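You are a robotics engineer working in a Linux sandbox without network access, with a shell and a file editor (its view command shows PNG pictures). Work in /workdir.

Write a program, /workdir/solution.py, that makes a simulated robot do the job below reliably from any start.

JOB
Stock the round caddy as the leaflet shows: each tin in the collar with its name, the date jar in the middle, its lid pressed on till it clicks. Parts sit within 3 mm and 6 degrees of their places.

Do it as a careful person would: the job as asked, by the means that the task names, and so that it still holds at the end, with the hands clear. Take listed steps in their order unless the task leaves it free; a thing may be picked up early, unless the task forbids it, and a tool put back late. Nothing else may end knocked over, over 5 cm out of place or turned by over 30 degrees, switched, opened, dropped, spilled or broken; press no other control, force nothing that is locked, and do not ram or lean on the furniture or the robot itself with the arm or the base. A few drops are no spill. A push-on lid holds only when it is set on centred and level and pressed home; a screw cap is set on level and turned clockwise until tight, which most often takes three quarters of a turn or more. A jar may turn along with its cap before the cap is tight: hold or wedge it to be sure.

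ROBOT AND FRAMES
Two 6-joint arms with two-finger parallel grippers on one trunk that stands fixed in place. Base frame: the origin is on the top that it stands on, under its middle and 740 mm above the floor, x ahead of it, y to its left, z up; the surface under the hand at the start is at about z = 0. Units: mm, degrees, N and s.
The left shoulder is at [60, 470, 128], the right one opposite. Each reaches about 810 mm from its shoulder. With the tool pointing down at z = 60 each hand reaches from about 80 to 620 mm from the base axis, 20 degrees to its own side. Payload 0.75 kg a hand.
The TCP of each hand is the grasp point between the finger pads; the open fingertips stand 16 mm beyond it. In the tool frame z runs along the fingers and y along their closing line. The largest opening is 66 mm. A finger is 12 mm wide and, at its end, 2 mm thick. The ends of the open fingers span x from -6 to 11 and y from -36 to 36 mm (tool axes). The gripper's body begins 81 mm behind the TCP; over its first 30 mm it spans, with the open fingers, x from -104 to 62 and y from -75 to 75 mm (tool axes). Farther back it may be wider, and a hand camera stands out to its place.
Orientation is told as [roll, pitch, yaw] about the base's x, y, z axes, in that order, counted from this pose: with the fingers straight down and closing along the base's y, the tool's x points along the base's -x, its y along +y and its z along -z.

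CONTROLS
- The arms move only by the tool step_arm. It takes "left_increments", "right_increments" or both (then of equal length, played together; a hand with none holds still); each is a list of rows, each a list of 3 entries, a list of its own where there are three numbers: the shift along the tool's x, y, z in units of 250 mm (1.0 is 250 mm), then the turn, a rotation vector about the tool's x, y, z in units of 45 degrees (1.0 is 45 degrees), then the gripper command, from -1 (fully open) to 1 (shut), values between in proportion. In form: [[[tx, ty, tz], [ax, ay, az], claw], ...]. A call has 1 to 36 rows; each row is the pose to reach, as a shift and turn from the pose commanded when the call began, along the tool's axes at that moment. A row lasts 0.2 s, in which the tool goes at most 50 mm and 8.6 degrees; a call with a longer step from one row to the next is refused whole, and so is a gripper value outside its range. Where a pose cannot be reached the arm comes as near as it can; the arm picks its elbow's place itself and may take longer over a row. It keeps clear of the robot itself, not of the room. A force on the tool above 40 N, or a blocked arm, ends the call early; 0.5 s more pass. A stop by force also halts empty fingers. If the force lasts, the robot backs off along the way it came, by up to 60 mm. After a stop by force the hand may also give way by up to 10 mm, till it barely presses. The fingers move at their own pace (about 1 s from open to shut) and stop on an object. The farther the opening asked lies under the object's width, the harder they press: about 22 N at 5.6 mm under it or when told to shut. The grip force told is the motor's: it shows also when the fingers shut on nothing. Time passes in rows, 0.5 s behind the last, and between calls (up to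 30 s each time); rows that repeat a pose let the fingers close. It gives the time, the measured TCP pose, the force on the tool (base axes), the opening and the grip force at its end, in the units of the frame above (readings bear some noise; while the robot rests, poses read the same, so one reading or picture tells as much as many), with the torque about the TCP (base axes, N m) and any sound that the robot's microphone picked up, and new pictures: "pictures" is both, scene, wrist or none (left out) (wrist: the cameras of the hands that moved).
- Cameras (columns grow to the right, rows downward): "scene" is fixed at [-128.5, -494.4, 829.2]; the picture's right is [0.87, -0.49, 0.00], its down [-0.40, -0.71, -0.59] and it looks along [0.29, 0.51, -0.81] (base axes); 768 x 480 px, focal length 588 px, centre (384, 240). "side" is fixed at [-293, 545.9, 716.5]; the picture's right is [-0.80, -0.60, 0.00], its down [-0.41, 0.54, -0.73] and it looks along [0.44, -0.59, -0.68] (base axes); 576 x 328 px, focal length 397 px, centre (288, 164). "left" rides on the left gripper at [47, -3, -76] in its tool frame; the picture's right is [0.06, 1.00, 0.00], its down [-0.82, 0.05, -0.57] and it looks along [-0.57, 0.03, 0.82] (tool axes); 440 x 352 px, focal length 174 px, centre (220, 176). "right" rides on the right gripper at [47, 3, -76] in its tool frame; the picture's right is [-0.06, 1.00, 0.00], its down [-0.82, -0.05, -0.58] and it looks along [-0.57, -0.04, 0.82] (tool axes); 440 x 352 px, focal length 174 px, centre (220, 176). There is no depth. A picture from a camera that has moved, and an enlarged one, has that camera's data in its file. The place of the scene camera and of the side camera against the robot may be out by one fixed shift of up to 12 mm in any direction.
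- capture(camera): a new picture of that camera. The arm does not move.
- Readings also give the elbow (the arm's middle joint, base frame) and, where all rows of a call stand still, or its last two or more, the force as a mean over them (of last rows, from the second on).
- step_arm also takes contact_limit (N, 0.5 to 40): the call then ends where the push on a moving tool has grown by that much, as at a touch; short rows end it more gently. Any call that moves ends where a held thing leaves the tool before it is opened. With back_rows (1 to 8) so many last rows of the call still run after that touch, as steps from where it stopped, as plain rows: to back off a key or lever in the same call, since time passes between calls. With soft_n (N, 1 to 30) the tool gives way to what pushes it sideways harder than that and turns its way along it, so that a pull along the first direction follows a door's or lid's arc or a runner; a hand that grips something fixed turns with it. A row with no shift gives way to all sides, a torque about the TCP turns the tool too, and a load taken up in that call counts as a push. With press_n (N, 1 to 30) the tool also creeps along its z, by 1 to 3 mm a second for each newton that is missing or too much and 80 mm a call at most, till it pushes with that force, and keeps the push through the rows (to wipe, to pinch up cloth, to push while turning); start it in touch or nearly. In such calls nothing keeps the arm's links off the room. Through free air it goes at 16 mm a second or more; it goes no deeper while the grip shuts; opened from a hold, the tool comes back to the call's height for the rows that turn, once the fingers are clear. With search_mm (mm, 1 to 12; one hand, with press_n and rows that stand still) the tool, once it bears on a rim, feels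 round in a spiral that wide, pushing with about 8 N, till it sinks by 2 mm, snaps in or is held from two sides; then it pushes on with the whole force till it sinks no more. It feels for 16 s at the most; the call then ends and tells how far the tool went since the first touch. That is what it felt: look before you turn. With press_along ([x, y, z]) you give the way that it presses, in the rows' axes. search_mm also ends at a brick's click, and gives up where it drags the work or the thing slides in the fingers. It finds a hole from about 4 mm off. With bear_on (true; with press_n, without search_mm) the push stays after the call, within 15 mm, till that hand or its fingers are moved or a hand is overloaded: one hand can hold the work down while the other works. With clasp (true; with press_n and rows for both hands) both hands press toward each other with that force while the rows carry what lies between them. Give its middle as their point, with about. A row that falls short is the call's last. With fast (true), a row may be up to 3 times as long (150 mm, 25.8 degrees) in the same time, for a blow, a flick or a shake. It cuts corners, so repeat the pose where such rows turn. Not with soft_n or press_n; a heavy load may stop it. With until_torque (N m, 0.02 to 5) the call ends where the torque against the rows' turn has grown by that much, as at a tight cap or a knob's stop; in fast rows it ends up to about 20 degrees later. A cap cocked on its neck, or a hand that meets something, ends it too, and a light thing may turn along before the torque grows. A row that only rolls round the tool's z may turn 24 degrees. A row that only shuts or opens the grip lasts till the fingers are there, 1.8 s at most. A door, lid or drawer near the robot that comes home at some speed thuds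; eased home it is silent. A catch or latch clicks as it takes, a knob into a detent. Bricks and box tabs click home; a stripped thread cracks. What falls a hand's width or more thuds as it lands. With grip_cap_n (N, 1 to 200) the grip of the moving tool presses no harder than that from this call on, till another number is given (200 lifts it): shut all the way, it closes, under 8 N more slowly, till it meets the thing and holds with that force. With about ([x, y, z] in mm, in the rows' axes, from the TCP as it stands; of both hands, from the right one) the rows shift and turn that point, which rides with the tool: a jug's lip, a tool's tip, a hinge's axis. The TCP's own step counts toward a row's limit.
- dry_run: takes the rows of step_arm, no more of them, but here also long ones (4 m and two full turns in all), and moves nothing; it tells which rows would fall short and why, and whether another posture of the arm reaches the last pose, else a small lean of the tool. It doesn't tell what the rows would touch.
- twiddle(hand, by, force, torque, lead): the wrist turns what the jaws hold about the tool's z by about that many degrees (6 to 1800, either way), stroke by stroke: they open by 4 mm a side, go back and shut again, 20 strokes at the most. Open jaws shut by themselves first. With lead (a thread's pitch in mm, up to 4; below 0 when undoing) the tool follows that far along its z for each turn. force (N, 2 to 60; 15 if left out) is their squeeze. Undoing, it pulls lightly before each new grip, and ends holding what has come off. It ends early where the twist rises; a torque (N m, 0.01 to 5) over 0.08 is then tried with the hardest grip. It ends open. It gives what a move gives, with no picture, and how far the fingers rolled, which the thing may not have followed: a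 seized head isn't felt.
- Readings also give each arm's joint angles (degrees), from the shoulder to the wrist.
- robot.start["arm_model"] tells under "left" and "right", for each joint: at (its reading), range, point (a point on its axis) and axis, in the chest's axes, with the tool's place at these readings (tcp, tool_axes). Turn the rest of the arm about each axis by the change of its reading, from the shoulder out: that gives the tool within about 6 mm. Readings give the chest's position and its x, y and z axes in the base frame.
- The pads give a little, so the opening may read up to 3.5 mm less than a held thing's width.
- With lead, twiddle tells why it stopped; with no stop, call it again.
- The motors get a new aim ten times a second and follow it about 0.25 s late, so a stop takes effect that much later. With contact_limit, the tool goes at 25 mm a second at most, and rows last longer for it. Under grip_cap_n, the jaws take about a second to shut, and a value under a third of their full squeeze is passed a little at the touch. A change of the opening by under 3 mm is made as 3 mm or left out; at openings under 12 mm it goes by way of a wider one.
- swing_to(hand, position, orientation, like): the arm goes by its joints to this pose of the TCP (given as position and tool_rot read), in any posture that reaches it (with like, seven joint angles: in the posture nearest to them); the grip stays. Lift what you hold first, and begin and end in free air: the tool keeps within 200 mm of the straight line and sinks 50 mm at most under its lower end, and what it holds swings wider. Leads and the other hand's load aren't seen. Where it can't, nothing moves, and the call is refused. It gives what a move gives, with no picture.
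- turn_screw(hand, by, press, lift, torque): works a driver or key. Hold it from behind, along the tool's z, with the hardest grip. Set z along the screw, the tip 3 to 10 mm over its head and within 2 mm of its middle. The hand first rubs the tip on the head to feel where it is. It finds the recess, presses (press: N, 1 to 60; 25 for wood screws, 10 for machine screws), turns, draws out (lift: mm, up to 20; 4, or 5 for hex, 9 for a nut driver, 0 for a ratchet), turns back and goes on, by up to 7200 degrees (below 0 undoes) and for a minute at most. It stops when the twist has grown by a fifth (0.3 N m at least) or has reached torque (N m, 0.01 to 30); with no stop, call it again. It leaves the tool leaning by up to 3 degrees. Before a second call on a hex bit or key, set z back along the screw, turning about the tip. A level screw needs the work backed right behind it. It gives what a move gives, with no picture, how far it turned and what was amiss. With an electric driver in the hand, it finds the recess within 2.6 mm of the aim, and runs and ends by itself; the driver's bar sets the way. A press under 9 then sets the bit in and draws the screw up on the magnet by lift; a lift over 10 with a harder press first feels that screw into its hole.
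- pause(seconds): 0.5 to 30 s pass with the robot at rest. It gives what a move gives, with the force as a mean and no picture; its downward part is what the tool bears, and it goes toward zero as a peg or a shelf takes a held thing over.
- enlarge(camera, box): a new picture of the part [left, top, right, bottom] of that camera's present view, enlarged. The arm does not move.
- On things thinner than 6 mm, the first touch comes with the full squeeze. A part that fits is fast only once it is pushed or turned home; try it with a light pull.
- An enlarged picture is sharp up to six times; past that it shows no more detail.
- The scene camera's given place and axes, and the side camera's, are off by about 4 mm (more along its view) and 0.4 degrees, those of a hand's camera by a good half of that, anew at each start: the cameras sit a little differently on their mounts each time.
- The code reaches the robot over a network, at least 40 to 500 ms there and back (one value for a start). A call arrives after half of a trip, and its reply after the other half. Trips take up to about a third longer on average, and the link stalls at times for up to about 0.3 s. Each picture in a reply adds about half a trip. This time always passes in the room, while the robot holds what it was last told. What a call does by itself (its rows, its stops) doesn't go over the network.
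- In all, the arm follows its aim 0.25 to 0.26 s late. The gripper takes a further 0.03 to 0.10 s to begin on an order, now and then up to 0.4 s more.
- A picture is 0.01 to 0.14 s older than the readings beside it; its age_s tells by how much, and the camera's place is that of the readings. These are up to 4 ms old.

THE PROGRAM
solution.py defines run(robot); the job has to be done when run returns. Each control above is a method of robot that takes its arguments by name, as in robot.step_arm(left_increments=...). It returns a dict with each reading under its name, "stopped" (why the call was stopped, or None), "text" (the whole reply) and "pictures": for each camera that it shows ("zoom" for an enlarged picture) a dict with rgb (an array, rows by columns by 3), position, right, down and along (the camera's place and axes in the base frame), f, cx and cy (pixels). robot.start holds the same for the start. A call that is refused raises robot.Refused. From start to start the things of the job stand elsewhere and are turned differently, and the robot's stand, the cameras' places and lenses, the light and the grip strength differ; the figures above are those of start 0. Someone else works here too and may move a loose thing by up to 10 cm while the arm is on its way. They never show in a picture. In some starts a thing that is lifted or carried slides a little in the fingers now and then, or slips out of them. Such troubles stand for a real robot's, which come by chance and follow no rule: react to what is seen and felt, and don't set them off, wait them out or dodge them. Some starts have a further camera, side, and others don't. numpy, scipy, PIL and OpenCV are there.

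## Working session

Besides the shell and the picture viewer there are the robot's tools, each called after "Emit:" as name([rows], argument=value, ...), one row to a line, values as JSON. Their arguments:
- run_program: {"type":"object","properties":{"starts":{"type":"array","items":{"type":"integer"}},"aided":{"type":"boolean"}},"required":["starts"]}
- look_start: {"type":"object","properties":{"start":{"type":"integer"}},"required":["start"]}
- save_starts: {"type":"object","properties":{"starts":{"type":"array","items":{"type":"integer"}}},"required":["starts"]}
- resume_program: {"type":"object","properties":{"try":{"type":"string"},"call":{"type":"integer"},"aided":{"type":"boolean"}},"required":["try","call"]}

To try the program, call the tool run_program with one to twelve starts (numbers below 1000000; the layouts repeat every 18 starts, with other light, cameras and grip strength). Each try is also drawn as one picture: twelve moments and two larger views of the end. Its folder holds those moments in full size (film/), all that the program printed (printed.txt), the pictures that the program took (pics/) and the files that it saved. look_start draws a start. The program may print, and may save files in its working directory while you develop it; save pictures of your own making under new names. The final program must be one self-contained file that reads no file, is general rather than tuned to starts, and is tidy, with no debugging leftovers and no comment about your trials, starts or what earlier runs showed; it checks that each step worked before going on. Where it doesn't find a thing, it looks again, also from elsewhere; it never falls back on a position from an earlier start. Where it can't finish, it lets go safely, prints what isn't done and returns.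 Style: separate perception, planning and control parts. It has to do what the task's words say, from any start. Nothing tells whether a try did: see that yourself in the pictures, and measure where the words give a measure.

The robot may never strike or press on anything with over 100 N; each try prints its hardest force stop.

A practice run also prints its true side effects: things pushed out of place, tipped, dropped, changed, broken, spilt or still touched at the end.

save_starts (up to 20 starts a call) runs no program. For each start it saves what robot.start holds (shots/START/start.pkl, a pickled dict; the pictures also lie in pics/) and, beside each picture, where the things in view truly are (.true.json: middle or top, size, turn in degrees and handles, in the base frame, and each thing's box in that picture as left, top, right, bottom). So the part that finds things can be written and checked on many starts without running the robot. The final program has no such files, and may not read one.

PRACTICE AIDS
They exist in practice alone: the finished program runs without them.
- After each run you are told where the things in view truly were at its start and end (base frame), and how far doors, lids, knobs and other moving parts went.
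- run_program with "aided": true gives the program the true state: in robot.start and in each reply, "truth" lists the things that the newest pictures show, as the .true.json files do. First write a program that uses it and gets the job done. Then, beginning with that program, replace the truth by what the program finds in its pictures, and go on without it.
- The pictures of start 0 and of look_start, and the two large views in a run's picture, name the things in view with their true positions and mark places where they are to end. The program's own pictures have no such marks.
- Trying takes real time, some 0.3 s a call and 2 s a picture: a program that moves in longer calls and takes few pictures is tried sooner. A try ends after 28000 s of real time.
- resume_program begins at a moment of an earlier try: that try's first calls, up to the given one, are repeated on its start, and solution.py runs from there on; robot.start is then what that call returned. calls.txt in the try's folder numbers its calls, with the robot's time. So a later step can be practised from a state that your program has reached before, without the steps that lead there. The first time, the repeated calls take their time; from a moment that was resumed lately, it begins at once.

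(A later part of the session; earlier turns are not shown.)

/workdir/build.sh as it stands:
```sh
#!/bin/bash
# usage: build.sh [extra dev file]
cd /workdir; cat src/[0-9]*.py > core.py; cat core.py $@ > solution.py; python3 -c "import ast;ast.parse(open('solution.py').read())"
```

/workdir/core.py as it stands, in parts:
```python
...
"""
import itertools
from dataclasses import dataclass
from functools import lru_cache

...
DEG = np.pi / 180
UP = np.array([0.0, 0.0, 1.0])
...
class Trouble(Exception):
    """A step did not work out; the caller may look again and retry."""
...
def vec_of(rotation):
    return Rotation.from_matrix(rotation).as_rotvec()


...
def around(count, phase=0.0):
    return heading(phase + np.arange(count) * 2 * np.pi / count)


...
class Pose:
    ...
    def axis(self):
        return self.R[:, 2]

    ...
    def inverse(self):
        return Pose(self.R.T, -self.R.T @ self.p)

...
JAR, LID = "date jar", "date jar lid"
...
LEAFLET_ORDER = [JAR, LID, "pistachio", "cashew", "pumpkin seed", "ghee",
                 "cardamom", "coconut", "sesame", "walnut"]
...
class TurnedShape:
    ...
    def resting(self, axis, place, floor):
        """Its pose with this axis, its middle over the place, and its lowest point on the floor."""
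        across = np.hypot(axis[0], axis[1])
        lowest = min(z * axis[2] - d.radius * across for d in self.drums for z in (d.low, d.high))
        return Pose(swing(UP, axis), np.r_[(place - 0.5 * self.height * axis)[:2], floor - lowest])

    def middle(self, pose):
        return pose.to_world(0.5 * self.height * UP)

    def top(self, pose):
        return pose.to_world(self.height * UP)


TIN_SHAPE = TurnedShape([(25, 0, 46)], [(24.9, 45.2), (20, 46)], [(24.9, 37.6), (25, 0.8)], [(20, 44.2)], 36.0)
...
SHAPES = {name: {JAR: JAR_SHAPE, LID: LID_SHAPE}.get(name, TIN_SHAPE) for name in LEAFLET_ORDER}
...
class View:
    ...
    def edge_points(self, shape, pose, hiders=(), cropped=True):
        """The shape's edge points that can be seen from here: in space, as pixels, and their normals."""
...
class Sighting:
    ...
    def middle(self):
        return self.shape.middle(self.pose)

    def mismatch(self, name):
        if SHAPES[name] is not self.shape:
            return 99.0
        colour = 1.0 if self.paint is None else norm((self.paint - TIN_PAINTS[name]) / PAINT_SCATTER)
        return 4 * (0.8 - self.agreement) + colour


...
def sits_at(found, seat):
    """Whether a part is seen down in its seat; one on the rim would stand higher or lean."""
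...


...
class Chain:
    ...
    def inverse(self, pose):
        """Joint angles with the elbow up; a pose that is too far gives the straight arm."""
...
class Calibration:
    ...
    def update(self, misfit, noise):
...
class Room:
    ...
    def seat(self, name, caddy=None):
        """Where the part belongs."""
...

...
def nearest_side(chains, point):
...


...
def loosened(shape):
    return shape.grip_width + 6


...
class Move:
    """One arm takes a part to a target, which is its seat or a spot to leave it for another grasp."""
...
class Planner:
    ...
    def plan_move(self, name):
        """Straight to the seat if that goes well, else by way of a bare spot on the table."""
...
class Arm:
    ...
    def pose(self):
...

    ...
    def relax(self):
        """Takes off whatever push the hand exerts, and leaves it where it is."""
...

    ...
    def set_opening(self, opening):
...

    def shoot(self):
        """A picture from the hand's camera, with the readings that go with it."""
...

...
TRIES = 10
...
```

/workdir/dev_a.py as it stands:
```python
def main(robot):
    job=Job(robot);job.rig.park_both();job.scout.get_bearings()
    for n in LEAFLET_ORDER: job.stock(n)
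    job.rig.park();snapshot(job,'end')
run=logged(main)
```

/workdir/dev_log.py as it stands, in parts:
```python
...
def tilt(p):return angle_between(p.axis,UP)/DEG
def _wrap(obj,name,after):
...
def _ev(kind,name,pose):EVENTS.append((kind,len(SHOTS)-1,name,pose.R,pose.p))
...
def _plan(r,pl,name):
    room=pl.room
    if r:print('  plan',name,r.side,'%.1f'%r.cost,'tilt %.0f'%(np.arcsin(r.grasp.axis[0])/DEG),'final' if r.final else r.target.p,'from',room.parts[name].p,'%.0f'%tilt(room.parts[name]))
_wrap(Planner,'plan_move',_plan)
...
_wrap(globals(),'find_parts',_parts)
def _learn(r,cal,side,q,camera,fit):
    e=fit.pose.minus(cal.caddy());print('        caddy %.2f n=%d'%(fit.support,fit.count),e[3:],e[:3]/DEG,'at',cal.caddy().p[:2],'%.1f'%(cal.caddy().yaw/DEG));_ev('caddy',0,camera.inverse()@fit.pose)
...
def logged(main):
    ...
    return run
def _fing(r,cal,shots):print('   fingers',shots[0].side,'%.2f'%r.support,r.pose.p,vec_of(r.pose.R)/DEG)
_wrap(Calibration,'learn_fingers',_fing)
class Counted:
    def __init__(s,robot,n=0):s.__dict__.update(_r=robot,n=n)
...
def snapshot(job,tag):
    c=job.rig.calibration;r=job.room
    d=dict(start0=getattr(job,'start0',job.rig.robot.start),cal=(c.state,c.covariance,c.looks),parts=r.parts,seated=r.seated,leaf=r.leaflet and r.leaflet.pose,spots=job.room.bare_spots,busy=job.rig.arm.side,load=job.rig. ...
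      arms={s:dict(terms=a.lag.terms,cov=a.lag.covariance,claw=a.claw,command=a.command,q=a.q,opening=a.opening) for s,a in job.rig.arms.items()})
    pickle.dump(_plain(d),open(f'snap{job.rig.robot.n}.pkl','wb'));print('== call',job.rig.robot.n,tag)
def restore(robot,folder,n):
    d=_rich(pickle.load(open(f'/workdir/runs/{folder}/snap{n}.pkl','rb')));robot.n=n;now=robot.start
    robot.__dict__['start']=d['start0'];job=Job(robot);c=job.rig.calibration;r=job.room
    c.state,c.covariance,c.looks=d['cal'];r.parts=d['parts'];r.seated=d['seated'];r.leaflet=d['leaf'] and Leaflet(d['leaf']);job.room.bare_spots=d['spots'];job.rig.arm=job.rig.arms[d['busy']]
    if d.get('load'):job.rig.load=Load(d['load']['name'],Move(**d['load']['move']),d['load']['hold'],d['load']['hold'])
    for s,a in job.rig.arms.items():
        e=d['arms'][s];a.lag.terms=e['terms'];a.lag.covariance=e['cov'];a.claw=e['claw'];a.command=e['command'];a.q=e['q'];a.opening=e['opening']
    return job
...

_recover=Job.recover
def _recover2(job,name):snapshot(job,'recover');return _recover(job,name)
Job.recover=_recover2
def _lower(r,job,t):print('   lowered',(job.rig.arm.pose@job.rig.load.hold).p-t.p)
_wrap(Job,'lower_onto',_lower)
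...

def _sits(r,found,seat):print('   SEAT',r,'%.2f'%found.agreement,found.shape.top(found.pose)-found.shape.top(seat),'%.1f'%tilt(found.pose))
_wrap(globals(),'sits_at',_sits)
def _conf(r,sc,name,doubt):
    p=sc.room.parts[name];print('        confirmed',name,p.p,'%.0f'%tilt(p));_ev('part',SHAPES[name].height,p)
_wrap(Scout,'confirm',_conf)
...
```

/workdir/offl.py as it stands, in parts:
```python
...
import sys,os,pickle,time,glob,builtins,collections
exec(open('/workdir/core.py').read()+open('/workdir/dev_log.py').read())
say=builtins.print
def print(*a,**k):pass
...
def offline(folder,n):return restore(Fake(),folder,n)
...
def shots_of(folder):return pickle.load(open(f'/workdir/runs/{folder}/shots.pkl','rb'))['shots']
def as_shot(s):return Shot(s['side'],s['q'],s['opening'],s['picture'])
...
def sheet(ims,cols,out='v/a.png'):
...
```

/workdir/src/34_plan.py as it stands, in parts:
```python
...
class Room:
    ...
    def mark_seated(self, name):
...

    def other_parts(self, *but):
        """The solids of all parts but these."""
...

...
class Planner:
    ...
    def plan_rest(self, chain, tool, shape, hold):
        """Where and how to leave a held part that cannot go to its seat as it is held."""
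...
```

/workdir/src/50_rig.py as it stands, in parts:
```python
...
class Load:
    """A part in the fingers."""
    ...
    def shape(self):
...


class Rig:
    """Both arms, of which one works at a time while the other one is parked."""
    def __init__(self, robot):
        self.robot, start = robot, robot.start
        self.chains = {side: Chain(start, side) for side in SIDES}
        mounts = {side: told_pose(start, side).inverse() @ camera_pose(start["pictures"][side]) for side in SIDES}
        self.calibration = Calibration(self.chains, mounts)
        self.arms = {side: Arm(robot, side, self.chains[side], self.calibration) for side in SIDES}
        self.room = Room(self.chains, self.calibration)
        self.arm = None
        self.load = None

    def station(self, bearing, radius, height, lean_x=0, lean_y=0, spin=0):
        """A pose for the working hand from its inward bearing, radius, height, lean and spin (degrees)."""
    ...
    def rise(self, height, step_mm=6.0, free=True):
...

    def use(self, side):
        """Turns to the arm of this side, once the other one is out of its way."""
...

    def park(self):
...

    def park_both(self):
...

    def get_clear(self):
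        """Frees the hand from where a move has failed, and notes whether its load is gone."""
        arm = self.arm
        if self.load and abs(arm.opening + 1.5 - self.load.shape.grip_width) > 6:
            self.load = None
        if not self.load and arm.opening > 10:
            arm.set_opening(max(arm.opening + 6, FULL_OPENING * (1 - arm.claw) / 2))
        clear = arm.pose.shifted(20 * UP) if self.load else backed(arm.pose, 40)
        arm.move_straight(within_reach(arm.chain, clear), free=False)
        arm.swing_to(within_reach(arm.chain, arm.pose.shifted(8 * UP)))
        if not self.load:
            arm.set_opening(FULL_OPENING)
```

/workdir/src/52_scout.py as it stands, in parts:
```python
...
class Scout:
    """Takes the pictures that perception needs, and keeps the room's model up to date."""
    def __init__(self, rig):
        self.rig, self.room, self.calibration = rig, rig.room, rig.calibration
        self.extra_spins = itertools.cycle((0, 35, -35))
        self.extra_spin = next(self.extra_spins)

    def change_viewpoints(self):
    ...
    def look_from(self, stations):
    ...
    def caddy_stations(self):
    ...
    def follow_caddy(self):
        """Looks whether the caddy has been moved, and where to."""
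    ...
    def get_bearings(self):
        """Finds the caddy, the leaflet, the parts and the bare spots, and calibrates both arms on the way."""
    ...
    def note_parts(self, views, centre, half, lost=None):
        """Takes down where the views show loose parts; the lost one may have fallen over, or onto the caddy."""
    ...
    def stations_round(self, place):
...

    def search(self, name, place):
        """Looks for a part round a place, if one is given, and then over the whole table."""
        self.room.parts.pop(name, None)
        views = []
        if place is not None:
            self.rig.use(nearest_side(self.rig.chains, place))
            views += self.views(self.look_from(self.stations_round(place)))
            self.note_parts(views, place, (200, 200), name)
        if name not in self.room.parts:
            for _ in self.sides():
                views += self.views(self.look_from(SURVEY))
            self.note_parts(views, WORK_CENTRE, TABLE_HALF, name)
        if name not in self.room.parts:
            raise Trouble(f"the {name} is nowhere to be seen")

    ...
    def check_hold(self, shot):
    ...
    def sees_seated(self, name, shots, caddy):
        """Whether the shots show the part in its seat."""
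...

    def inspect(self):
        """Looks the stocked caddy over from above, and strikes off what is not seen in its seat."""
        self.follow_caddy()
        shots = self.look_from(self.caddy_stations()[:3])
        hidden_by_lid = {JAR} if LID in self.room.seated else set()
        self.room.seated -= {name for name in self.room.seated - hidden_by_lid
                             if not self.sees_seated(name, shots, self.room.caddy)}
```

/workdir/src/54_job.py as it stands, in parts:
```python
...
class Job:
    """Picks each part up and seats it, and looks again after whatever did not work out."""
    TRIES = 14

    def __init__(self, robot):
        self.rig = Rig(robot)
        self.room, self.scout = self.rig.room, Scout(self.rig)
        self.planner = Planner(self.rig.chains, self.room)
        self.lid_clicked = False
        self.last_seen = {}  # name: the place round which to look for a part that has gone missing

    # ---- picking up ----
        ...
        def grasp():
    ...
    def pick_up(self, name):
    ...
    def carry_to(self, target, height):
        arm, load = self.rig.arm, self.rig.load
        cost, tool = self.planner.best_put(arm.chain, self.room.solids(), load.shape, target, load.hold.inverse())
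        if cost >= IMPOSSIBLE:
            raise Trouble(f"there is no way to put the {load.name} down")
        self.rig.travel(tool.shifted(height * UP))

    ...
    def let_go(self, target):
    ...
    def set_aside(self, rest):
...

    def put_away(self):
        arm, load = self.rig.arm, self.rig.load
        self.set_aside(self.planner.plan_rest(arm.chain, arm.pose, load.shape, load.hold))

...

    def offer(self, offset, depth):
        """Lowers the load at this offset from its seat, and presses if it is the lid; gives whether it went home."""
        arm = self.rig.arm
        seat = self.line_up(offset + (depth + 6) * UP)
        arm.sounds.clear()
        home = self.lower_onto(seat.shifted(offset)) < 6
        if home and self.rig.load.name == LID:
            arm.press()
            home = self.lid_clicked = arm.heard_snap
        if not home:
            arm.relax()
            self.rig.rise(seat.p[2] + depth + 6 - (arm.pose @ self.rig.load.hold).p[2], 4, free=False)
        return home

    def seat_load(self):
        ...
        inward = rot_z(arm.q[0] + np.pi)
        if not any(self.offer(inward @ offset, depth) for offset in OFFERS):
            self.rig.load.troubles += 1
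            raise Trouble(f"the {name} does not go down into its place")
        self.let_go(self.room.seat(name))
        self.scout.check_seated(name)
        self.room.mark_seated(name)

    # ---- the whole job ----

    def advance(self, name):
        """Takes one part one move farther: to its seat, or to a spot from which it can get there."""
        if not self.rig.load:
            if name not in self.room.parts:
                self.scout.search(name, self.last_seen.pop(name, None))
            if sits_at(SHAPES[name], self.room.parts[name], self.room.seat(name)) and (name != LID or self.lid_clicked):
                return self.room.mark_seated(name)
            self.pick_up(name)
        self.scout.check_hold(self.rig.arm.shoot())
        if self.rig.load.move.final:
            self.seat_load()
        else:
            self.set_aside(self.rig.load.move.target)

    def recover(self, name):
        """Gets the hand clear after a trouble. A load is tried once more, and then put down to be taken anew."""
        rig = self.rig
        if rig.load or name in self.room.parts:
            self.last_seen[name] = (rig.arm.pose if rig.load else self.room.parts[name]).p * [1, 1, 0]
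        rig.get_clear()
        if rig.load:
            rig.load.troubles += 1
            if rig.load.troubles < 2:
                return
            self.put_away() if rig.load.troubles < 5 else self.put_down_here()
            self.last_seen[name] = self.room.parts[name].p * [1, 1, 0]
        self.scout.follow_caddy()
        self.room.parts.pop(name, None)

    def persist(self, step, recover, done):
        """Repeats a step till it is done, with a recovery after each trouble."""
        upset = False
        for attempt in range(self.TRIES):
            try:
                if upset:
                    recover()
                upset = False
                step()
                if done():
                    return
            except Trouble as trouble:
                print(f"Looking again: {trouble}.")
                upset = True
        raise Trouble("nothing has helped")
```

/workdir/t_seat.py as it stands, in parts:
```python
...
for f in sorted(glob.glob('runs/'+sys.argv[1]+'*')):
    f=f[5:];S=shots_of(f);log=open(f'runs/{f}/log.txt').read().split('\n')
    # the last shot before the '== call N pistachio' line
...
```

```bash
cd /workdir && cat > ed.py <<'EOF'
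def sub(f,a,b):
    s=open(f).read();assert s.count(a)==1,(f,a,s.count(a));open(f,'w').write(s.replace(a,b))
def between(f,a,b,new):
    s=open(f).read();i=s.index(a);j=s.index(b,i) if b else len(s);open(f,'w').write(s[:i]+new+s[j:])
EOF
python3 - <<'EOF'
from ed import *
f='src/54_job.py'
sub(f,"        self.last_seen = {}  # name: the place round which to look for a part that has gone missing\n","")
between(f,"    def put_away(","    def offer(",'''    def unload(self):
        """Leaves the load on a bare spot or, if that keeps failing, lowers it onto whatever is under it."""
        arm, load, height = self.rig.arm, self.rig.load, np.inf
        if load.troubles < 5:
            return self.set_aside(self.planner.plan_rest(arm.chain, arm.pose, load.shape, load.hold))
        while arm.pose.p[2] < height - 3:
            height = arm.pose.p[2]
            self.rig.rise(-8, 4, free=False)
        self.let_go(arm.pose @ load.hold)

''')
between(f,"    # ---- the whole job ----",None,'''    # ---- the whole job ----

    @property
    def pending(self):
        return [name for name in LEAFLET_ORDER if name not in self.room.seated]

    def survey(self):
        self.rig.park_both()
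        self.scout.get_bearings()

    def advance(self, name):
        """Takes a part one move farther: to its seat, or to a spot from which it can get there."""
        rig, room = self.rig, self.room
        if rig.load and rig.load.troubles > 1:
            self.unload()
        if not rig.load:
            if self.upset or name not in room.parts:
                self.scout.follow_caddy()
                self.scout.search(name)
            if sits_at(SHAPES[name], room.parts[name], room.seat(name)) and (name != LID or self.lid_clicked):
                return room.mark_seated(name)
            self.pick_up(name)
        self.scout.check_hold(rig.arm.shoot())
        if rig.load.move.final:
            self.seat_load()
        else:
            self.set_aside(rig.load.move.target)

    def withdraw(self):
        if self.rig.load:
            self.unload()
        self.rig.park()

    def persist(self, step, done=lambda: True):
        """Repeats a step till it is done; after a trouble the hand is freed and looks from elsewhere."""
        for _ in range(self.TRIES):
            try:
                if self.upset:
                    self.rig.get_clear()
                    self.scout.change_viewpoints()
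                step()
                self.upset = False
                if done():
                    return
            except Trouble as trouble:
                print(f"Looking again: {trouble}.")
                self.upset = True
        raise Trouble("trying again does not help")

    def stock(self, name):
        self.persist(lambda: self.advance(name), lambda: name in self.room.seated)

    def carry_out(self):
        self.persist(self.survey)
        for _ in range(self.INSPECTIONS):
            if self.pending:
                for name in self.pending:
                    self.stock(name)
                self.persist(self.scout.inspect)


def run(robot):
    job = Job(robot)
    for phase in (job.carry_out, lambda: job.persist(job.withdraw)):
        try:
            phase()
        except Trouble as trouble:
            print(f"Giving up: {trouble}.")
    print(f"Not done: {', '.join(job.pending)} not in place." if job.pending else "The caddy is stocked.")
''')
sub(f,"    TRIES = 14\n","    TRIES, INSPECTIONS = 14, 3\n")
sub(f,"        self.lid_clicked = False\n","        self.lid_clicked = self.upset = False\n")
sub(f,'''        arm, load = self.rig.arm, self.rig.load
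        arm.relax()
        self.rig.load, self.room.parts[load.name] = None, target
        arm.set_opening(loosened(load.shape))
''','''        arm, shape = self.rig.arm, self.rig.load.shape
        arm.relax()
        self.rig.note_released(target)
        arm.set_opening(loosened(shape))
''')
f='src/50_rig.py'
sub(f,'''    def get_clear(self):''','''    def note_released(self, pose):
        self.room.parts[self.load.name], self.load = pose, None

    def get_clear(self):''')
sub(f,'''            self.load = None
        if not self.load and arm.opening > 10:
''','''            self.note_released(arm.pose @ self.load.hold)
        if self.load:
            self.load.troubles += 1
        elif arm.opening > 10:
''')
f='src/52_scout.py'
between(f,"    def search(","        if name not in self.room.parts:\n            for _",'''    def search(self, name):
        """Looks for a part round where it was last, and over the whole table if that keeps failing."""
        last, views = self.room.parts.pop(name, None), []
        self.searches[name] += 1
        if last and self.searches[name] % 3:
            self.rig.use(nearest_side(self.rig.chains, last.p))
            views += self.views(self.look_from(self.stations_round(last.p)))
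            self.note_parts(views, last.p, (200, 200), name)
''')
sub(f,"        self.extra_spins =","        self.searches = Counter()\n        self.extra_spins =")
between(f,"    def inspect(",None,'''    def inspect(self):
        """Looks the stocked caddy over from above, and searches for what is not seen in its seat."""
        room = self.room
        self.follow_caddy()
        shots = self.look_from(self.caddy_stations()[:3])
        shown = room.seated - {JAR} if LID in room.seated else room.seated
        missed = [name for name in shown if not self.sees_seated(name, shots, room.caddy)]
        room.seated.difference_update(missed)
        room.parts.update({name: room.seat(name) for name in missed})
        for name in missed:
            self.search(name)
''')
sub('src/00_head.py',"import itertools\n","import itertools\nfrom collections import Counter\n")
# dev harness
f='dev_log.py'
sub(f,"def _learn(r,cal,side,q,camera,fit):","def _learn(r,cal,shot,camera,fit):")
sub(f,"cal=(c.state,c.covariance,c.looks)","cal=(c.state,c.covariance,None)")
sub(f,"c.state,c.covariance,c.looks=d['cal']","c.state,c.covariance=d['cal'][:2]")
sub(f,"'tilt %.0f'%(np.arcsin(r.grasp.axis[0])/DEG),'final' if r.final else r.target.p,","'tilt %.0f'%(np.arctan2(r.hold.inverse().axis[0],-r.hold.inverse().axis[2])/DEG),'final' if r.final else (r.target.p,r.target.axis),")
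sub(f,"def _fing(r,cal,shots):print('   fingers',shots[0].side,'%.2f'%r.support,r.pose.p,vec_of(r.pose.R)/DEG)\n_wrap(Calibration,'learn_fingers',_fing)\n","")
sub(f,"    if d.get('load'):job.rig.load=Load(d['load']['name'],Move(**d['load']['move']),d['load']['hold'],d['load']['hold'])\n","    if d.get('load') and 'tool' in d['load']['move']:job.rig.load=Load(d['load']['name'],Move(**d['load']['move']),d['load']['hold'],d['load']['hold'])\n    job.lid_clicked=LID in r.seated\n")
between(f,"_recover=Job.recover","def _lower(",'''_init=Job.__init__
def _init2(job,robot):JOB[:]=[job];_init(job,robot)
Job.__init__=_init2;JOB=[]
_clear=Rig.get_clear
def _clear2(rig):snapshot(JOB[0],'recover');return _clear(rig)
Rig.get_clear=_clear2
''')
between(f,"def _sits(","def _conf(",'''_sees=Scout.sees_seated
def _sees2(sc,name,shots,caddy):
    r=_sees(sc,name,shots,caddy);f=LAST[0];print('   SEAT',name,r,f and ('%.2f %.1f %.1f'%(f.agreement,f.mismatch(name),tilt(f.pose)),f.shape.top(f.pose)-f.shape.top(sc.room.seat(name,caddy))));return r
Scout.sees_seated=_sees2;LAST=[None]
_wrap(globals(),'sight',lambda r,*a,**k:LAST.__setitem__(0,r))
''')
open('dev_a.py','w').write('''_run=run
def main(robot):
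    _run(robot);snapshot(JOB[0],'end')
run=logged(main)
''')
sub(f,"p.p,'%.0f'%tilt(p));_ev('part',SHAPES[name].height,p)","p.p,'%.0f'%tilt(p),'%.2f'%LAST[0].agreement);_ev('part',SHAPES[name].height,p)")
EOF
./build.sh dev_log.py dev_a.py; python3 -m pyflakes core.py 2>&1 | head; cat > t_right.py <<'EOF'
from offl import *
f='018_start20';S=shots_of(f)
job=offline(f,304);room=job.room
job.rig.calibration.state=S[97]['cal']
views=job.scout.views([as_shot(s) for s in S[94:98]])
say(len(room.bare_spots))
t=time.time();job.scout.note_parts(views,np.array([150,-50,0.]),(200,200),'walnut');say(time.time()-t,room.parts['walnut'].p,room.parts['walnut'].axis)
def show():
    t=time.time()
    try:m=job.planner.plan_move('walnut')
    except Trouble as e:say(e);return
    g=m.hold.inverse()
    say('%.1fs'%(time.time()-t),m.side,'%.1f'%m.cost,'tilt %.0f'%(np.arctan2(g.axis[0],-g.axis[2])/DEG),m.tool.p,m.tool.axis,m.final,m.target.p,m.target.axis)
show()
mid=TIN_SHAPE.middle(room.parts['walnut'])
for ax in list(around(8))+[-UP]:
    room.parts['walnut']=TIN_SHAPE.resting(ax,mid,0);say(ax,end=' ');show()
EOF
python3 t_right.py
```

```text
python3.13: No module named pyflakes
2939
6.468191385269165 [202.9 -20.1  23.5] [-0.2 -1.   0. ]
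2.6s left 23.1 tilt 90 [197.7 -42.5  28.5] [-0. -0. -1.] False [ 97. -70.  25.] [1. 0. 0.]
[1. 0. 0.] 2.9s right 23.4 tilt 50 [218.4 -46.   33.5] [-0.6  0.3 -0.7] False [100.  70.   0.] [0. 0. 1.]
[0.7 0.7 0. ] 2.9s right 23.1 tilt 90 [198.1 -42.9  30. ] [-0.1  0.1 -1. ] False [ 97. -70.  25.] [1. 0. 0.]
[0. 1. 0.] 3.0s right 23.0 tilt 90 [197.  -42.5  30. ] [ 0.1 -0.  -1. ] False [ 97. -70.  25.] [1. 0. 0.]
[-0.7  0.7  0. ] 5.5s right 22.7 tilt 40 [182.  -26.8  32.7] [ 0.5 -0.5 -0.6] False [100.  70.   0.] [0. 0. 1.]
[-1.  0.  0.] 3.2s right 24.1 tilt 80 [193.2 -43.1  29.9] [ 0.2  0.1 -1. ] False [ 97. -70.  25.] [1. 0. 0.]
[-0.7 -0.7  0. ] 3.0s right 21.0 tilt 50 [186.2 -53.9  28.8] [ 0.5  0.5 -0.8] False [100.  70.   0.] [0. 0. 1.]
[-0. -1.  0.] 2.9s right 21.2 tilt 50 [198.2 -58.7  28.8] [-0.1  0.6 -0.8] False [100.  70.   0.] [0. 0. 1.]
[ 0.7 -0.7  0. ] 5.0s right 19.2 tilt -40 [209.6 -54.4  28.2] [-0.5  0.5 -0.6] False [120. -70.   0.] [0. 0. 1.]
[-0. -0. -1.] 2.9s left 33.6 tilt 130 [194.1 -43.7  39.2] [ 0.7  0.2 -0.6] False [88.5 89.9 25. ] [ 0.5 -0.9  0. ]
```

```bash
cd /workdir && ./build.sh
```

```text
(no output)
```

Emit:
run_program(starts=[48,49,50,51])

```text
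start 48: the program ran to its end; ended at 1206 s after 430 calls; force stops 0; side effects: none; picture: runs/022_start48/film.png
truly, at the start (base frame, mm): round caddy middle [352.0, 160.0, 16.0], turned -92.0 degrees; walnut tin middle [272.0, -61.0, 33.0], turned 105.0 degrees; sesame tin middle [495.0, 382.0, 29.0], turned 150.0 degrees; coconut tin middle [230.0, 538.0, 23.0], turned -144.0 degrees; cardamom tin middle [264.0, -246.0, 23.0], turned 5.0 degrees; ghee tin middle [252.0, 386.0, 33.0], turned -67.0 degrees; pumpkin seed tin middle [359.0, -54.0, 33.0], turned 138.0 degrees; cashew tin middle [369.0, 476.0, 33.0], turned -37.0 degrees; pistachio tin middle [377.0, 386.0, 33.0], turned 5.0 degrees; date jar middle [477.0, -115.0, 43.0], turned 133.0 degrees; date jar lid middle [362.0, -174.0, 28.0], turned -95.0 degrees; jar board middle [355.0, -115.0, 5.0], turned -90.0 degrees; leaflet middle [640.0, 167.0, 133.0], turned -91.0 degrees; tin board middle [355.0, 415.0, 5.0], turned -90.0 degrees
truly, at the end (base frame, mm): round caddy middle [352.0, 160.0, 16.0], turned -92.0 degrees; walnut tin middle [278.0, 194.0, 43.0], turned 60.0 degrees; sesame tin middle [275.0, 132.0, 43.0], turned 90.0 degrees; coconut tin middle [318.0, 86.0, 43.0], turned -144.0 degrees; cardamom tin middle [380.0, 83.0, 43.0], turned 42.0 degrees; ghee tin middle [426.0, 126.0, 43.0], turned -97.0 degrees; pumpkin seed tin middle [428.0, 189.0, 43.0], turned 130.0 degrees; cashew tin middle [385.0, 234.0, 43.0], turned -14.0 degrees; pistachio tin middle [323.0, 237.0, 43.0], turned -25.0 degrees; date jar middle [352.0, 159.0, 53.0], turned -143.0 degrees; date jar lid middle [352.0, 159.0, 97.0], turned -41.0 degrees; tin board middle [355.0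, 415.0, 5.0], turned -90.0 degrees
Looking again: the date jar lid is not where it was.
Looking again: there is no way to take the date jar lid.
Not done: cardamom not in place.

start 49: the program ran to its end; ended at 999 s after 424 calls; force stops 0; side effects: none; picture: runs/022_start49/film.png
truly, at the start (base frame, mm): round caddy middle [300.0, 115.0, 16.0], turned -85.0 degrees; walnut tin middle [392.0, -85.0, 33.0], turned 176.0 degrees; sesame tin middle [388.0, 323.0, 33.0], turned -90.0 degrees; coconut tin middle [189.0, 406.0, 33.0], turned -175.0 degrees; cardamom tin middle [171.0, -281.0, 23.0], turned 145.0 degrees; ghee tin middle [314.0, 423.0, 33.0], turned -142.0 degrees; pumpkin seed tin middle [314.0, -88.0, 33.0], turned -125.0 degrees; cashew tin middle [428.0, 398.0, 33.0], turned -124.0 degrees; pistachio tin middle [198.0, 322.0, 33.0], turned -9.0 degrees; date jar middle [433.0, -173.0, 43.0], turned 164.0 degrees; date jar lid middle [334.0, -235.0, 28.0], turned 122.0 degrees; tin board middle [305.0, 365.0, 5.0], turned -90.0 degrees; leaflet middle [583.0, 61.0, 133.0], turned -90.0 degrees; jar board middle [317.0, -165.0, 5.0], turned -86.0 degrees
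truly, at the end (base frame, mm): round caddy middle [300.0, 115.0, 16.0], turned -85.0 degrees; walnut tin middle [222.0, 141.0, 43.0], turned -154.0 degrees; sesame tin middle [228.0, 78.0, 43.0], turned -90.0 degrees; coconut tin middle [276.0, 37.0, 43.0], turned -88.0 degrees; cardamom tin middle [337.0, 43.0, 43.0], turned 144.0 degrees; ghee tin middle [378.0, 90.0, 43.0], turned 173.0 degrees; pumpkin seed tin middle [374.0, 153.0, 43.0], turned -133.0 degrees; cashew tin middle [326.0, 194.0, 43.0], turned -79.0 degrees; pistachio tin middle [263.0, 188.0, 43.0], turned -17.0 degrees; date jar middle [300.0, 116.0, 53.0], turned -167.0 degrees; date jar lid middle [300.0, 116.0, 97.0], turned 170.0 degrees; tin board middle [305.0, 365.0, 5.0], turned -90.0 degrees; jar board middle [317.0, -165.0, 5.0], turned -86.0 degrees
Looking again: the coconut is not seen in its place.
Looking again: the walnut is not where it was.
The caddy is stocked.

start 50: the program ran to its end; ended at 1095 s after 515 calls; force stops 0; side effects: none; picture: runs/022_start50/film.png
truly, at the start (base frame, mm): round caddy middle [343.0, 160.0, 16.0], turned -84.0 degrees; walnut tin middle [285.0, -60.0, 33.0], turned -91.0 degrees; sesame tin middle [466.0, 374.0, 33.0], turned -108.0 degrees; coconut tin middle [209.0, 407.0, 28.0], turned 122.0 degrees; cardamom tin middle [265.0, -252.0, 23.0], turned -53.0 degrees; ghee tin middle [462.0, 456.0, 33.0], turned -60.0 degrees; pumpkin seed tin middle [479.0, -171.0, 33.0], turned -163.0 degrees; cashew tin middle [343.0, 475.0, 33.0], turned 127.0 degrees; pistachio tin middle [393.0, 378.0, 33.0], turned -8.0 degrees; date jar middle [451.0, -65.0, 43.0], turned -91.0 degrees; date jar lid middle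 [369.0, -169.0, 28.0], turned -66.0 degrees; jar board middle [368.0, -104.0, 5.0], turned -91.0 degrees; tin board middle [355.0, 415.0, 5.0], turned -90.0 degrees; leaflet middle [633.0, 165.0, 133.0], turned -91.0 degrees
truly, at the end (base frame, mm): round caddy middle [343.0, 160.0, 16.0], turned -84.0 degrees; walnut tin middle [264.0, 184.0, 43.0], turned -123.0 degrees; sesame tin middle [270.0, 122.0, 43.0], turned -112.0 degrees; coconut tin middle [319.0, 81.0, 43.0], turned 138.0 degrees; cardamom tin middle [381.0, 87.0, 43.0], turned -17.0 degrees; ghee tin middle [421.0, 135.0, 43.0], turned -106.0 degrees; pumpkin seed tin middle [414.0, 199.0, 43.0], turned -67.0 degrees; cashew tin middle [367.0, 239.0, 43.0], turned 155.0 degrees; pistachio tin middle [303.0, 233.0, 43.0], turned -37.0 degrees; date jar middle [343.0, 160.0, 53.0], turned -85.0 degrees; date jar lid middle [343.0, 160.0, 97.0], turned -17.0 degrees; tin board middle [355.0, 415.0, 5.0], turned -90.0 degrees
The caddy is stocked.

start 51: the program ran to its end; ended at 798 s after 330 calls; force stops 0; side effects: none; picture: runs/022_start51/film.png
truly, at the start (base frame, mm): round caddy middle [309.0, -69.0, 16.0], turned -89.0 degrees; walnut tin middle [226.0, -290.0, 33.0], turned -93.0 degrees; sesame tin middle [185.0, 135.0, 33.0], turned -69.0 degrees; coconut tin middle [183.0, 345.0, 23.0], turned 87.0 degrees; cardamom tin middle [151.0, -329.0, 23.0], turned 154.0 degrees; ghee tin middle [390.0, 317.0, 29.0], turned -149.0 degrees; pumpkin seed tin middle [317.0, -303.0, 33.0], turned 102.0 degrees; cashew tin middle [393.0, 211.0, 33.0], turned 139.0 degrees; pistachio tin middle [226.0, 255.0, 33.0], turned -118.0 degrees; date jar middle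 [409.0, -303.0, 43.0], turned -137.0 degrees; date jar lid middle [295.0, -382.0, 28.0], turned 70.0 degrees; jar board middle [307.0, -336.0, 5.0], turned -93.0 degrees; tin board middle [305.0, 215.0, 5.0], turned -90.0 degrees; leaflet middle [580.0, -43.0, 133.0], turned -88.0 degrees
truly, at the end (base frame, mm): round caddy middle [309.0, -69.0, 16.0], turned -89.0 degrees; walnut tin middle [233.0, -39.0, 43.0], turned -70.0 degrees; sesame tin middle [234.0, -102.0, 43.0], turned -68.0 degrees; coconut tin middle [279.0, -146.0, 43.0], turned -2.0 degrees; cardamom tin middle [342.0, -144.0, 43.0], turned 176.0 degrees; ghee tin middle [386.0, -98.0, 43.0], turned 138.0 degrees; pumpkin seed tin middle [384.0, -36.0, 43.0], turned 65.0 degrees; cashew tin middle [340.0, 7.0, 43.0], turned 42.0 degrees; pistachio tin middle [277.0, 6.0, 43.0], turned -132.0 degrees; date jar middle [310.0, -69.0, 53.0], turned -100.0 degrees; date jar lid middle [310.0, -69.0, 97.0], turned 107.0 degrees; jar board middle [307.0, -336.0, 5.0], turned -93.0 degrees; tin board middle [305.0, 215.0, 5.0], turned -90.0 degrees
The caddy is stocked.
```

```bash
cd /workdir; ls runs/022_start48; ls runs/022_start48/pics | wc -l; ls runs/022_start48/pics | tail -4; tail -3 runs/022_start48/calls.txt; cat runs/022_start48/pics/$(ls runs/022_start48/pics | grep json | tail -1) | head -c 600; ./build.sh dev_log.py dev_a.py
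```

```text
calls.txt
film
film.png
pics
printed.txt
solution.py
308
483_right.json
483_right.png
486_right.json
486_right.png
428 1170.3 s step_arm
429 1171.3 s step_arm
430 1205.6 s step_arm
{"position": [206.9, -509.4, 297.9], "right": [-0.5002, 0.865, 0.0382], "down": [0.7821, 0.4324, 0.4487], "along": [0.3716, 0.2544, -0.8929], "f": 174.5, "cx": 220.0, "cy": 176.0, "age_s": 0.082}
```

Emit:
run_program(starts=[48,49], aided=true)

```text
start 48: the program ran to its end; ended at 2212 s after 716 calls; force stops 0; side effects: none; picture: runs/023_start48/film.png
truly, at the start (base frame, mm): round caddy middle [352.0, 160.0, 16.0], turned -92.0 degrees; walnut tin middle [272.0, -61.0, 33.0], turned 105.0 degrees; sesame tin middle [495.0, 382.0, 29.0], turned 150.0 degrees; coconut tin middle [230.0, 538.0, 23.0], turned -144.0 degrees; cardamom tin middle [264.0, -246.0, 23.0], turned 5.0 degrees; ghee tin middle [252.0, 386.0, 33.0], turned -67.0 degrees; pumpkin seed tin middle [359.0, -54.0, 33.0], turned 138.0 degrees; cashew tin middle [369.0, 476.0, 33.0], turned -37.0 degrees; pistachio tin middle [377.0, 386.0, 33.0], turned 5.0 degrees; date jar middle [477.0, -115.0, 43.0], turned 133.0 degrees; date jar lid middle [362.0, -174.0, 28.0], turned -95.0 degrees; jar board middle [355.0, -115.0, 5.0], turned -90.0 degrees; leaflet middle [640.0, 167.0, 133.0], turned -91.0 degrees; tin board middle [355.0, 415.0, 5.0], turned -90.0 degrees
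truly, at the end (base frame, mm): round caddy middle [352.0, 160.0, 16.0], turned -92.0 degrees; walnut tin middle [276.0, 193.0, 43.0], turned 60.0 degrees; sesame tin middle [274.0, 131.0, 43.0], turned 61.0 degrees; coconut tin middle [319.0, 86.0, 43.0], turned -144.0 degrees; cardamom tin middle [381.0, 82.0, 43.0], turned 42.0 degrees; ghee tin middle [427.0, 126.0, 43.0], turned -97.0 degrees; pumpkin seed tin middle [428.0, 189.0, 43.0], turned 123.0 degrees; cashew tin middle [385.0, 235.0, 43.0], turned -14.0 degrees; pistachio tin middle [323.0, 237.0, 43.0], turned -25.0 degrees; date jar middle [352.0, 159.0, 53.0], turned -144.0 degrees; date jar lid middle [352.0, 159.0, 97.0], turned -35.0 degrees; tin board middle [355.0, 415.0, 5.0], turned -90.0 degrees

start 49: the program ran to its end; ended at 919 s after 398 calls; force stops 0; side effects: none; picture: runs/023_start49/film.png
truly, at the start (base frame, mm): round caddy middle [300.0, 115.0, 16.0], turned -85.0 degrees; walnut tin middle [392.0, -85.0, 33.0], turned 176.0 degrees; sesame tin middle [388.0, 323.0, 33.0], turned -90.0 degrees; coconut tin middle [189.0, 406.0, 33.0], turned -175.0 degrees; cardamom tin middle [171.0, -281.0, 23.0], turned 145.0 degrees; ghee tin middle [314.0, 423.0, 33.0], turned -142.0 degrees; pumpkin seed tin middle [314.0, -88.0, 33.0], turned -125.0 degrees; cashew tin middle [428.0, 398.0, 33.0], turned -124.0 degrees; pistachio tin middle [198.0, 322.0, 33.0], turned -9.0 degrees; date jar middle [433.0, -173.0, 43.0], turned 164.0 degrees; date jar lid middle [334.0, -235.0, 28.0], turned 122.0 degrees; tin board middle [305.0, 365.0, 5.0], turned -90.0 degrees; leaflet middle [583.0, 61.0, 133.0], turned -90.0 degrees; jar board middle [317.0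, -165.0, 5.0], turned -86.0 degrees
truly, at the end (base frame, mm): round caddy middle [300.0, 115.0, 16.0], turned -85.0 degrees; walnut tin middle [222.0, 141.0, 43.0], turned -171.0 degrees; sesame tin middle [228.0, 77.0, 43.0], turned -87.0 degrees; coconut tin middle [275.0, 38.0, 43.0], turned 90.0 degrees; cardamom tin middle [338.0, 42.0, 43.0], turned 145.0 degrees; ghee tin middle [379.0, 90.0, 43.0], turned 174.0 degrees; pumpkin seed tin middle [373.0, 153.0, 43.0], turned -125.0 degrees; cashew tin middle [325.0, 194.0, 43.0], turned -84.0 degrees; pistachio tin middle [264.0, 188.0, 43.0], turned -16.0 degrees; date jar middle [300.0, 115.0, 53.0], turned -166.0 degrees; date jar lid middle [300.0, 115.0, 97.0], turned 175.0 degrees; tin board middle [305.0, 365.0, 5.0], turned -90.0 degrees; jar board middle [317.0, -165.0, 5.0], turned -86.0 degrees
```

```bash
cd /workdir && for s in 48 49; do echo "### $s"; grep -E "SEAT|Looking|Giving|Not done|stocked|parts |^cpu|^== |plan " runs/023_start$s/log.txt | cut -c1-330 | grep -vE "^   SEAT .* True" | head -60; done
```

```text
### 48
        parts cashew [366.6 475.    9.8] 0 pumpkin seed [358.9 -55.1   8.6] 0 pistachio [375.3 385.    9.5] 0 sesame [486.9 380.3   7.5] 17 ghee [250.  384.2  10.4] 0 walnut [271.6 -62.9  11.6] 0 cardamom [ 259.4 -241.4    3.1] 10 date jar [ 477.1 -115.5   11.2] 0 coconut [226.9 535.8   2.1] 0 date jar lid [ 362.  -176.1    9.9]
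== call 71 date jar
  plan date jar right 5.4 tilt 10 (array([120.,  60.,   0.]), array([0., 0., 1.])) from [ 477.1 -115.5   11.2] 0
  plan date jar left 0.0 tilt 0 final from [120.  60.   0.] 0
== call 111 date jar lid
  plan date jar lid right 5.0 tilt 0 (array([160.,   0.,   0.]), array([0., 0., 1.])) from [ 362.  -176.1    9.9] 0
  plan date jar lid left 0.0 tilt 0 final from [160.   0.   0.] 0
== call 153 pistachio
  plan pistachio left 0.1 tilt 0 final from [375.3 385.    9.5] 0
== call 175 cashew
  plan cashew left 0.4 tilt 0 final from [366.6 475.    9.8] 0
== call 194 pumpkin seed
  plan pumpkin seed left 2.5 tilt 20 final from [358.9 -55.1   8.6] 0
== call 215 ghee
  plan ghee left 0.1 tilt 0 final from [250.  384.2  10.4] 0
== call 233 cardamom
  plan cardamom right 5.6 tilt 30 final from [ 259.4 -241.4    3.1] 10
Looking again: the cardamom is not where it was.
== call 237 recover
        parts cardamom [ 260.  -247.9    2.1] 0
  plan cardamom right 5.1 tilt 30 final from [ 260.  -247.9    2.1] 0
== call 273 coconut
  plan coconut left 0.7 tilt 0 final from [226.9 535.8   2.1] 0
== call 294 sesame
  plan sesame left 0.4 tilt 0 final from [486.9 380.3   7.5] 17
== call 316 walnut
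  plan walnut left 1.9 tilt 10 final from [271.6 -62.9  11.6] 0
   SEAT coconut False None
        parts 
        parts 
Looking again: the coconut is nowhere to be seen.
== call 388 recover
   SEAT cashew False ('0.52 8.2 1.6', array([-0.4, -0.1, -0.4]))
   SEAT date jar lid False ('0.57 1.9 0.3', array([-2.6, -3.8,  2. ]))
   SEAT pumpkin seed False ('0.53 6.8 0.5', array([ 2.9,  3.5, -0.9]))
        parts pumpkin seed [427.8 187.7  18.7] 0 cashew [389.6 226.8  20.7] 11 date jar lid [351.5 157.9  80.7] 0
        parts cashew [384.5 233.8  19.2] 0 pumpkin seed [427.6 187.7  18.7] 0 date jar lid [313.5  83.5  62.3] 157
        parts cashew [384.7 234.2  20.2] 0 pumpkin seed [427.4 188.   20.2] 0 date jar lid [313.   83.9  62.4] 156
== call 427 date jar lid
Looking again: there is no way to take the date jar lid.
== call 427 recover
        parts cashew [385.3 233.7  19.6] 0 pumpkin seed [428.9 188.   18.6] 0 date jar lid [316.   80.7  61.1] 158
Looking again: there is no way to take the date jar lid.
== call 441 recover
        parts cashew [384.7 234.2  19.7] 0 pumpkin seed [427.5 187.6  18.4] 0 date jar lid [583.5 330.4  39.8] 135
Looking again: there is no way to take the date jar lid.
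== call 482 recover
        parts date jar lid [580.7 219.8  41.2] 159
Looking again: there is no way to take the date jar lid.
== call 497 recover
        parts pumpkin seed [427.4 188.3  21.4] 0 cashew [383.6 233.   16.4] 0 date jar lid [402.7 239.3  98.6] 135
Looking again: there is no way to take the date jar lid.
== call 509 recover
        parts cashew [384.8 231.7  17.1] 0 pumpkin seed [427.1 187.9  20.4] 0 date jar lid [582.5 330.4  40.5] 133
Looking again: there is no way to take the date jar lid.
== call 550 recover
        parts date jar lid [580.4 220.4  41.6] 155
Looking again: there is no way to take the date jar lid.
== call 565 recover
        parts pumpkin seed [427.4 188.4  21.5] 0 cashew [384.1 234.   19.7] 0 date jar lid [402.9 240.1  99.7] 136
### 49
        parts pumpkin seed [312.5 -90.1   7.9] 0 sesame [385.8 319.8  11.6] 0 cashew [426.  393.8  12.5] 0 pistachio [195.3 319.2  10.1] 0 ghee [312.2 421.9   9.1] 0 walnut [390.6 -87.6   9.9] 0 cardamom [ 167.3 -283.     9.2] 0 date jar lid [ 329.7 -236.6   13.1] 0 coconut [187.4 405.5   9.2] 0 date jar [ 428.7 -174.6    9. ] 0
== call 62 date jar
  plan date jar right 3.5 tilt 30 final from [ 428.7 -174.6    9. ] 0
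== call 83 date jar lid
  plan date jar lid right 4.4 tilt 30 final from [ 329.7 -236.6   13.1] 0
== call 129 pistachio
  plan pistachio left 0.1 tilt 0 final from [195.3 319.2  10.1] 0
== call 150 cashew
  plan cashew left 0.7 tilt 0 final from [426.  393.8  12.5] 0
== call 170 pumpkin seed
  plan pumpkin seed left 2.9 tilt 20 final from [312.5 -90.1   7.9] 0
== call 192 ghee
  plan ghee left 0.1 tilt 0 final from [312.2 421.9   9.1] 0
== call 210 cardamom
  plan cardamom right 1.4 tilt 10 final from [ 167.3 -283.     9.2] 0
Looking again: the cardamom is not where it was.
== call 216 recover
        parts cardamom [ 166.8 -282.9    0.4] 0
  plan cardamom right 1.4 tilt 10 final from [ 166.8 -282.9    0.4] 0
== call 285 coconut
  plan coconut left 3.1 tilt -20 final from [187.4 405.5   9.2] 0
== call 316 sesame
  plan sesame left 0.4 tilt 0 final from [385.8 319.8  11.6] 0
== call 337 walnut
  plan walnut right 3.9 tilt 20 final from [390.6 -87.6   9.9] 0
   SEAT cashew False ('0.62 7.9 0.6', array([-1.7, -0.9, -0.5]))
        parts cashew [323.2 192.6  21.1] 0
== call 389 cashew
The caddy is stocked.
== call 398 end
cpu 43.756538305999996
```

```bash
cd /workdir && cat > t_insp.py <<'EOF'
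from offl import *
ims=[]
for f,n in (('023_start48',316),('023_start49',337)):
    S=shots_of(f);log=open(f'runs/{f}/log.txt').read().split('\n')
    i=[k for k,l in enumerate(log) if l.startswith('   SEAT')][10]
    k=[int(l.split()[1]) for l in log[:i] if l.strip().startswith('shot ')][-1]
    job=offline(f,n);room=job.room;room.mark_seated('walnut');job.rig.calibration.state=S[k]['cal']
    shots=[as_shot(s) for s in S[k-3:k+1]];views=job.scout.views(shots)
    for v in views[1:]:
        im=v.rgb.copy()
        for name in room.seated-{JAR}:
            for q in v.edge_points(SHAPES[name],room.seat(name),room.other_parts(name,JAR if name==LID else name))[1][::2]:cv2.circle(im,(int(round(q[0])),int(round(q[1]))),0,(0,255,255),-1)
        ims.append(im)
sheet(ims,3)
EOF
python3 t_insp.py
```

```text
(no output)
```

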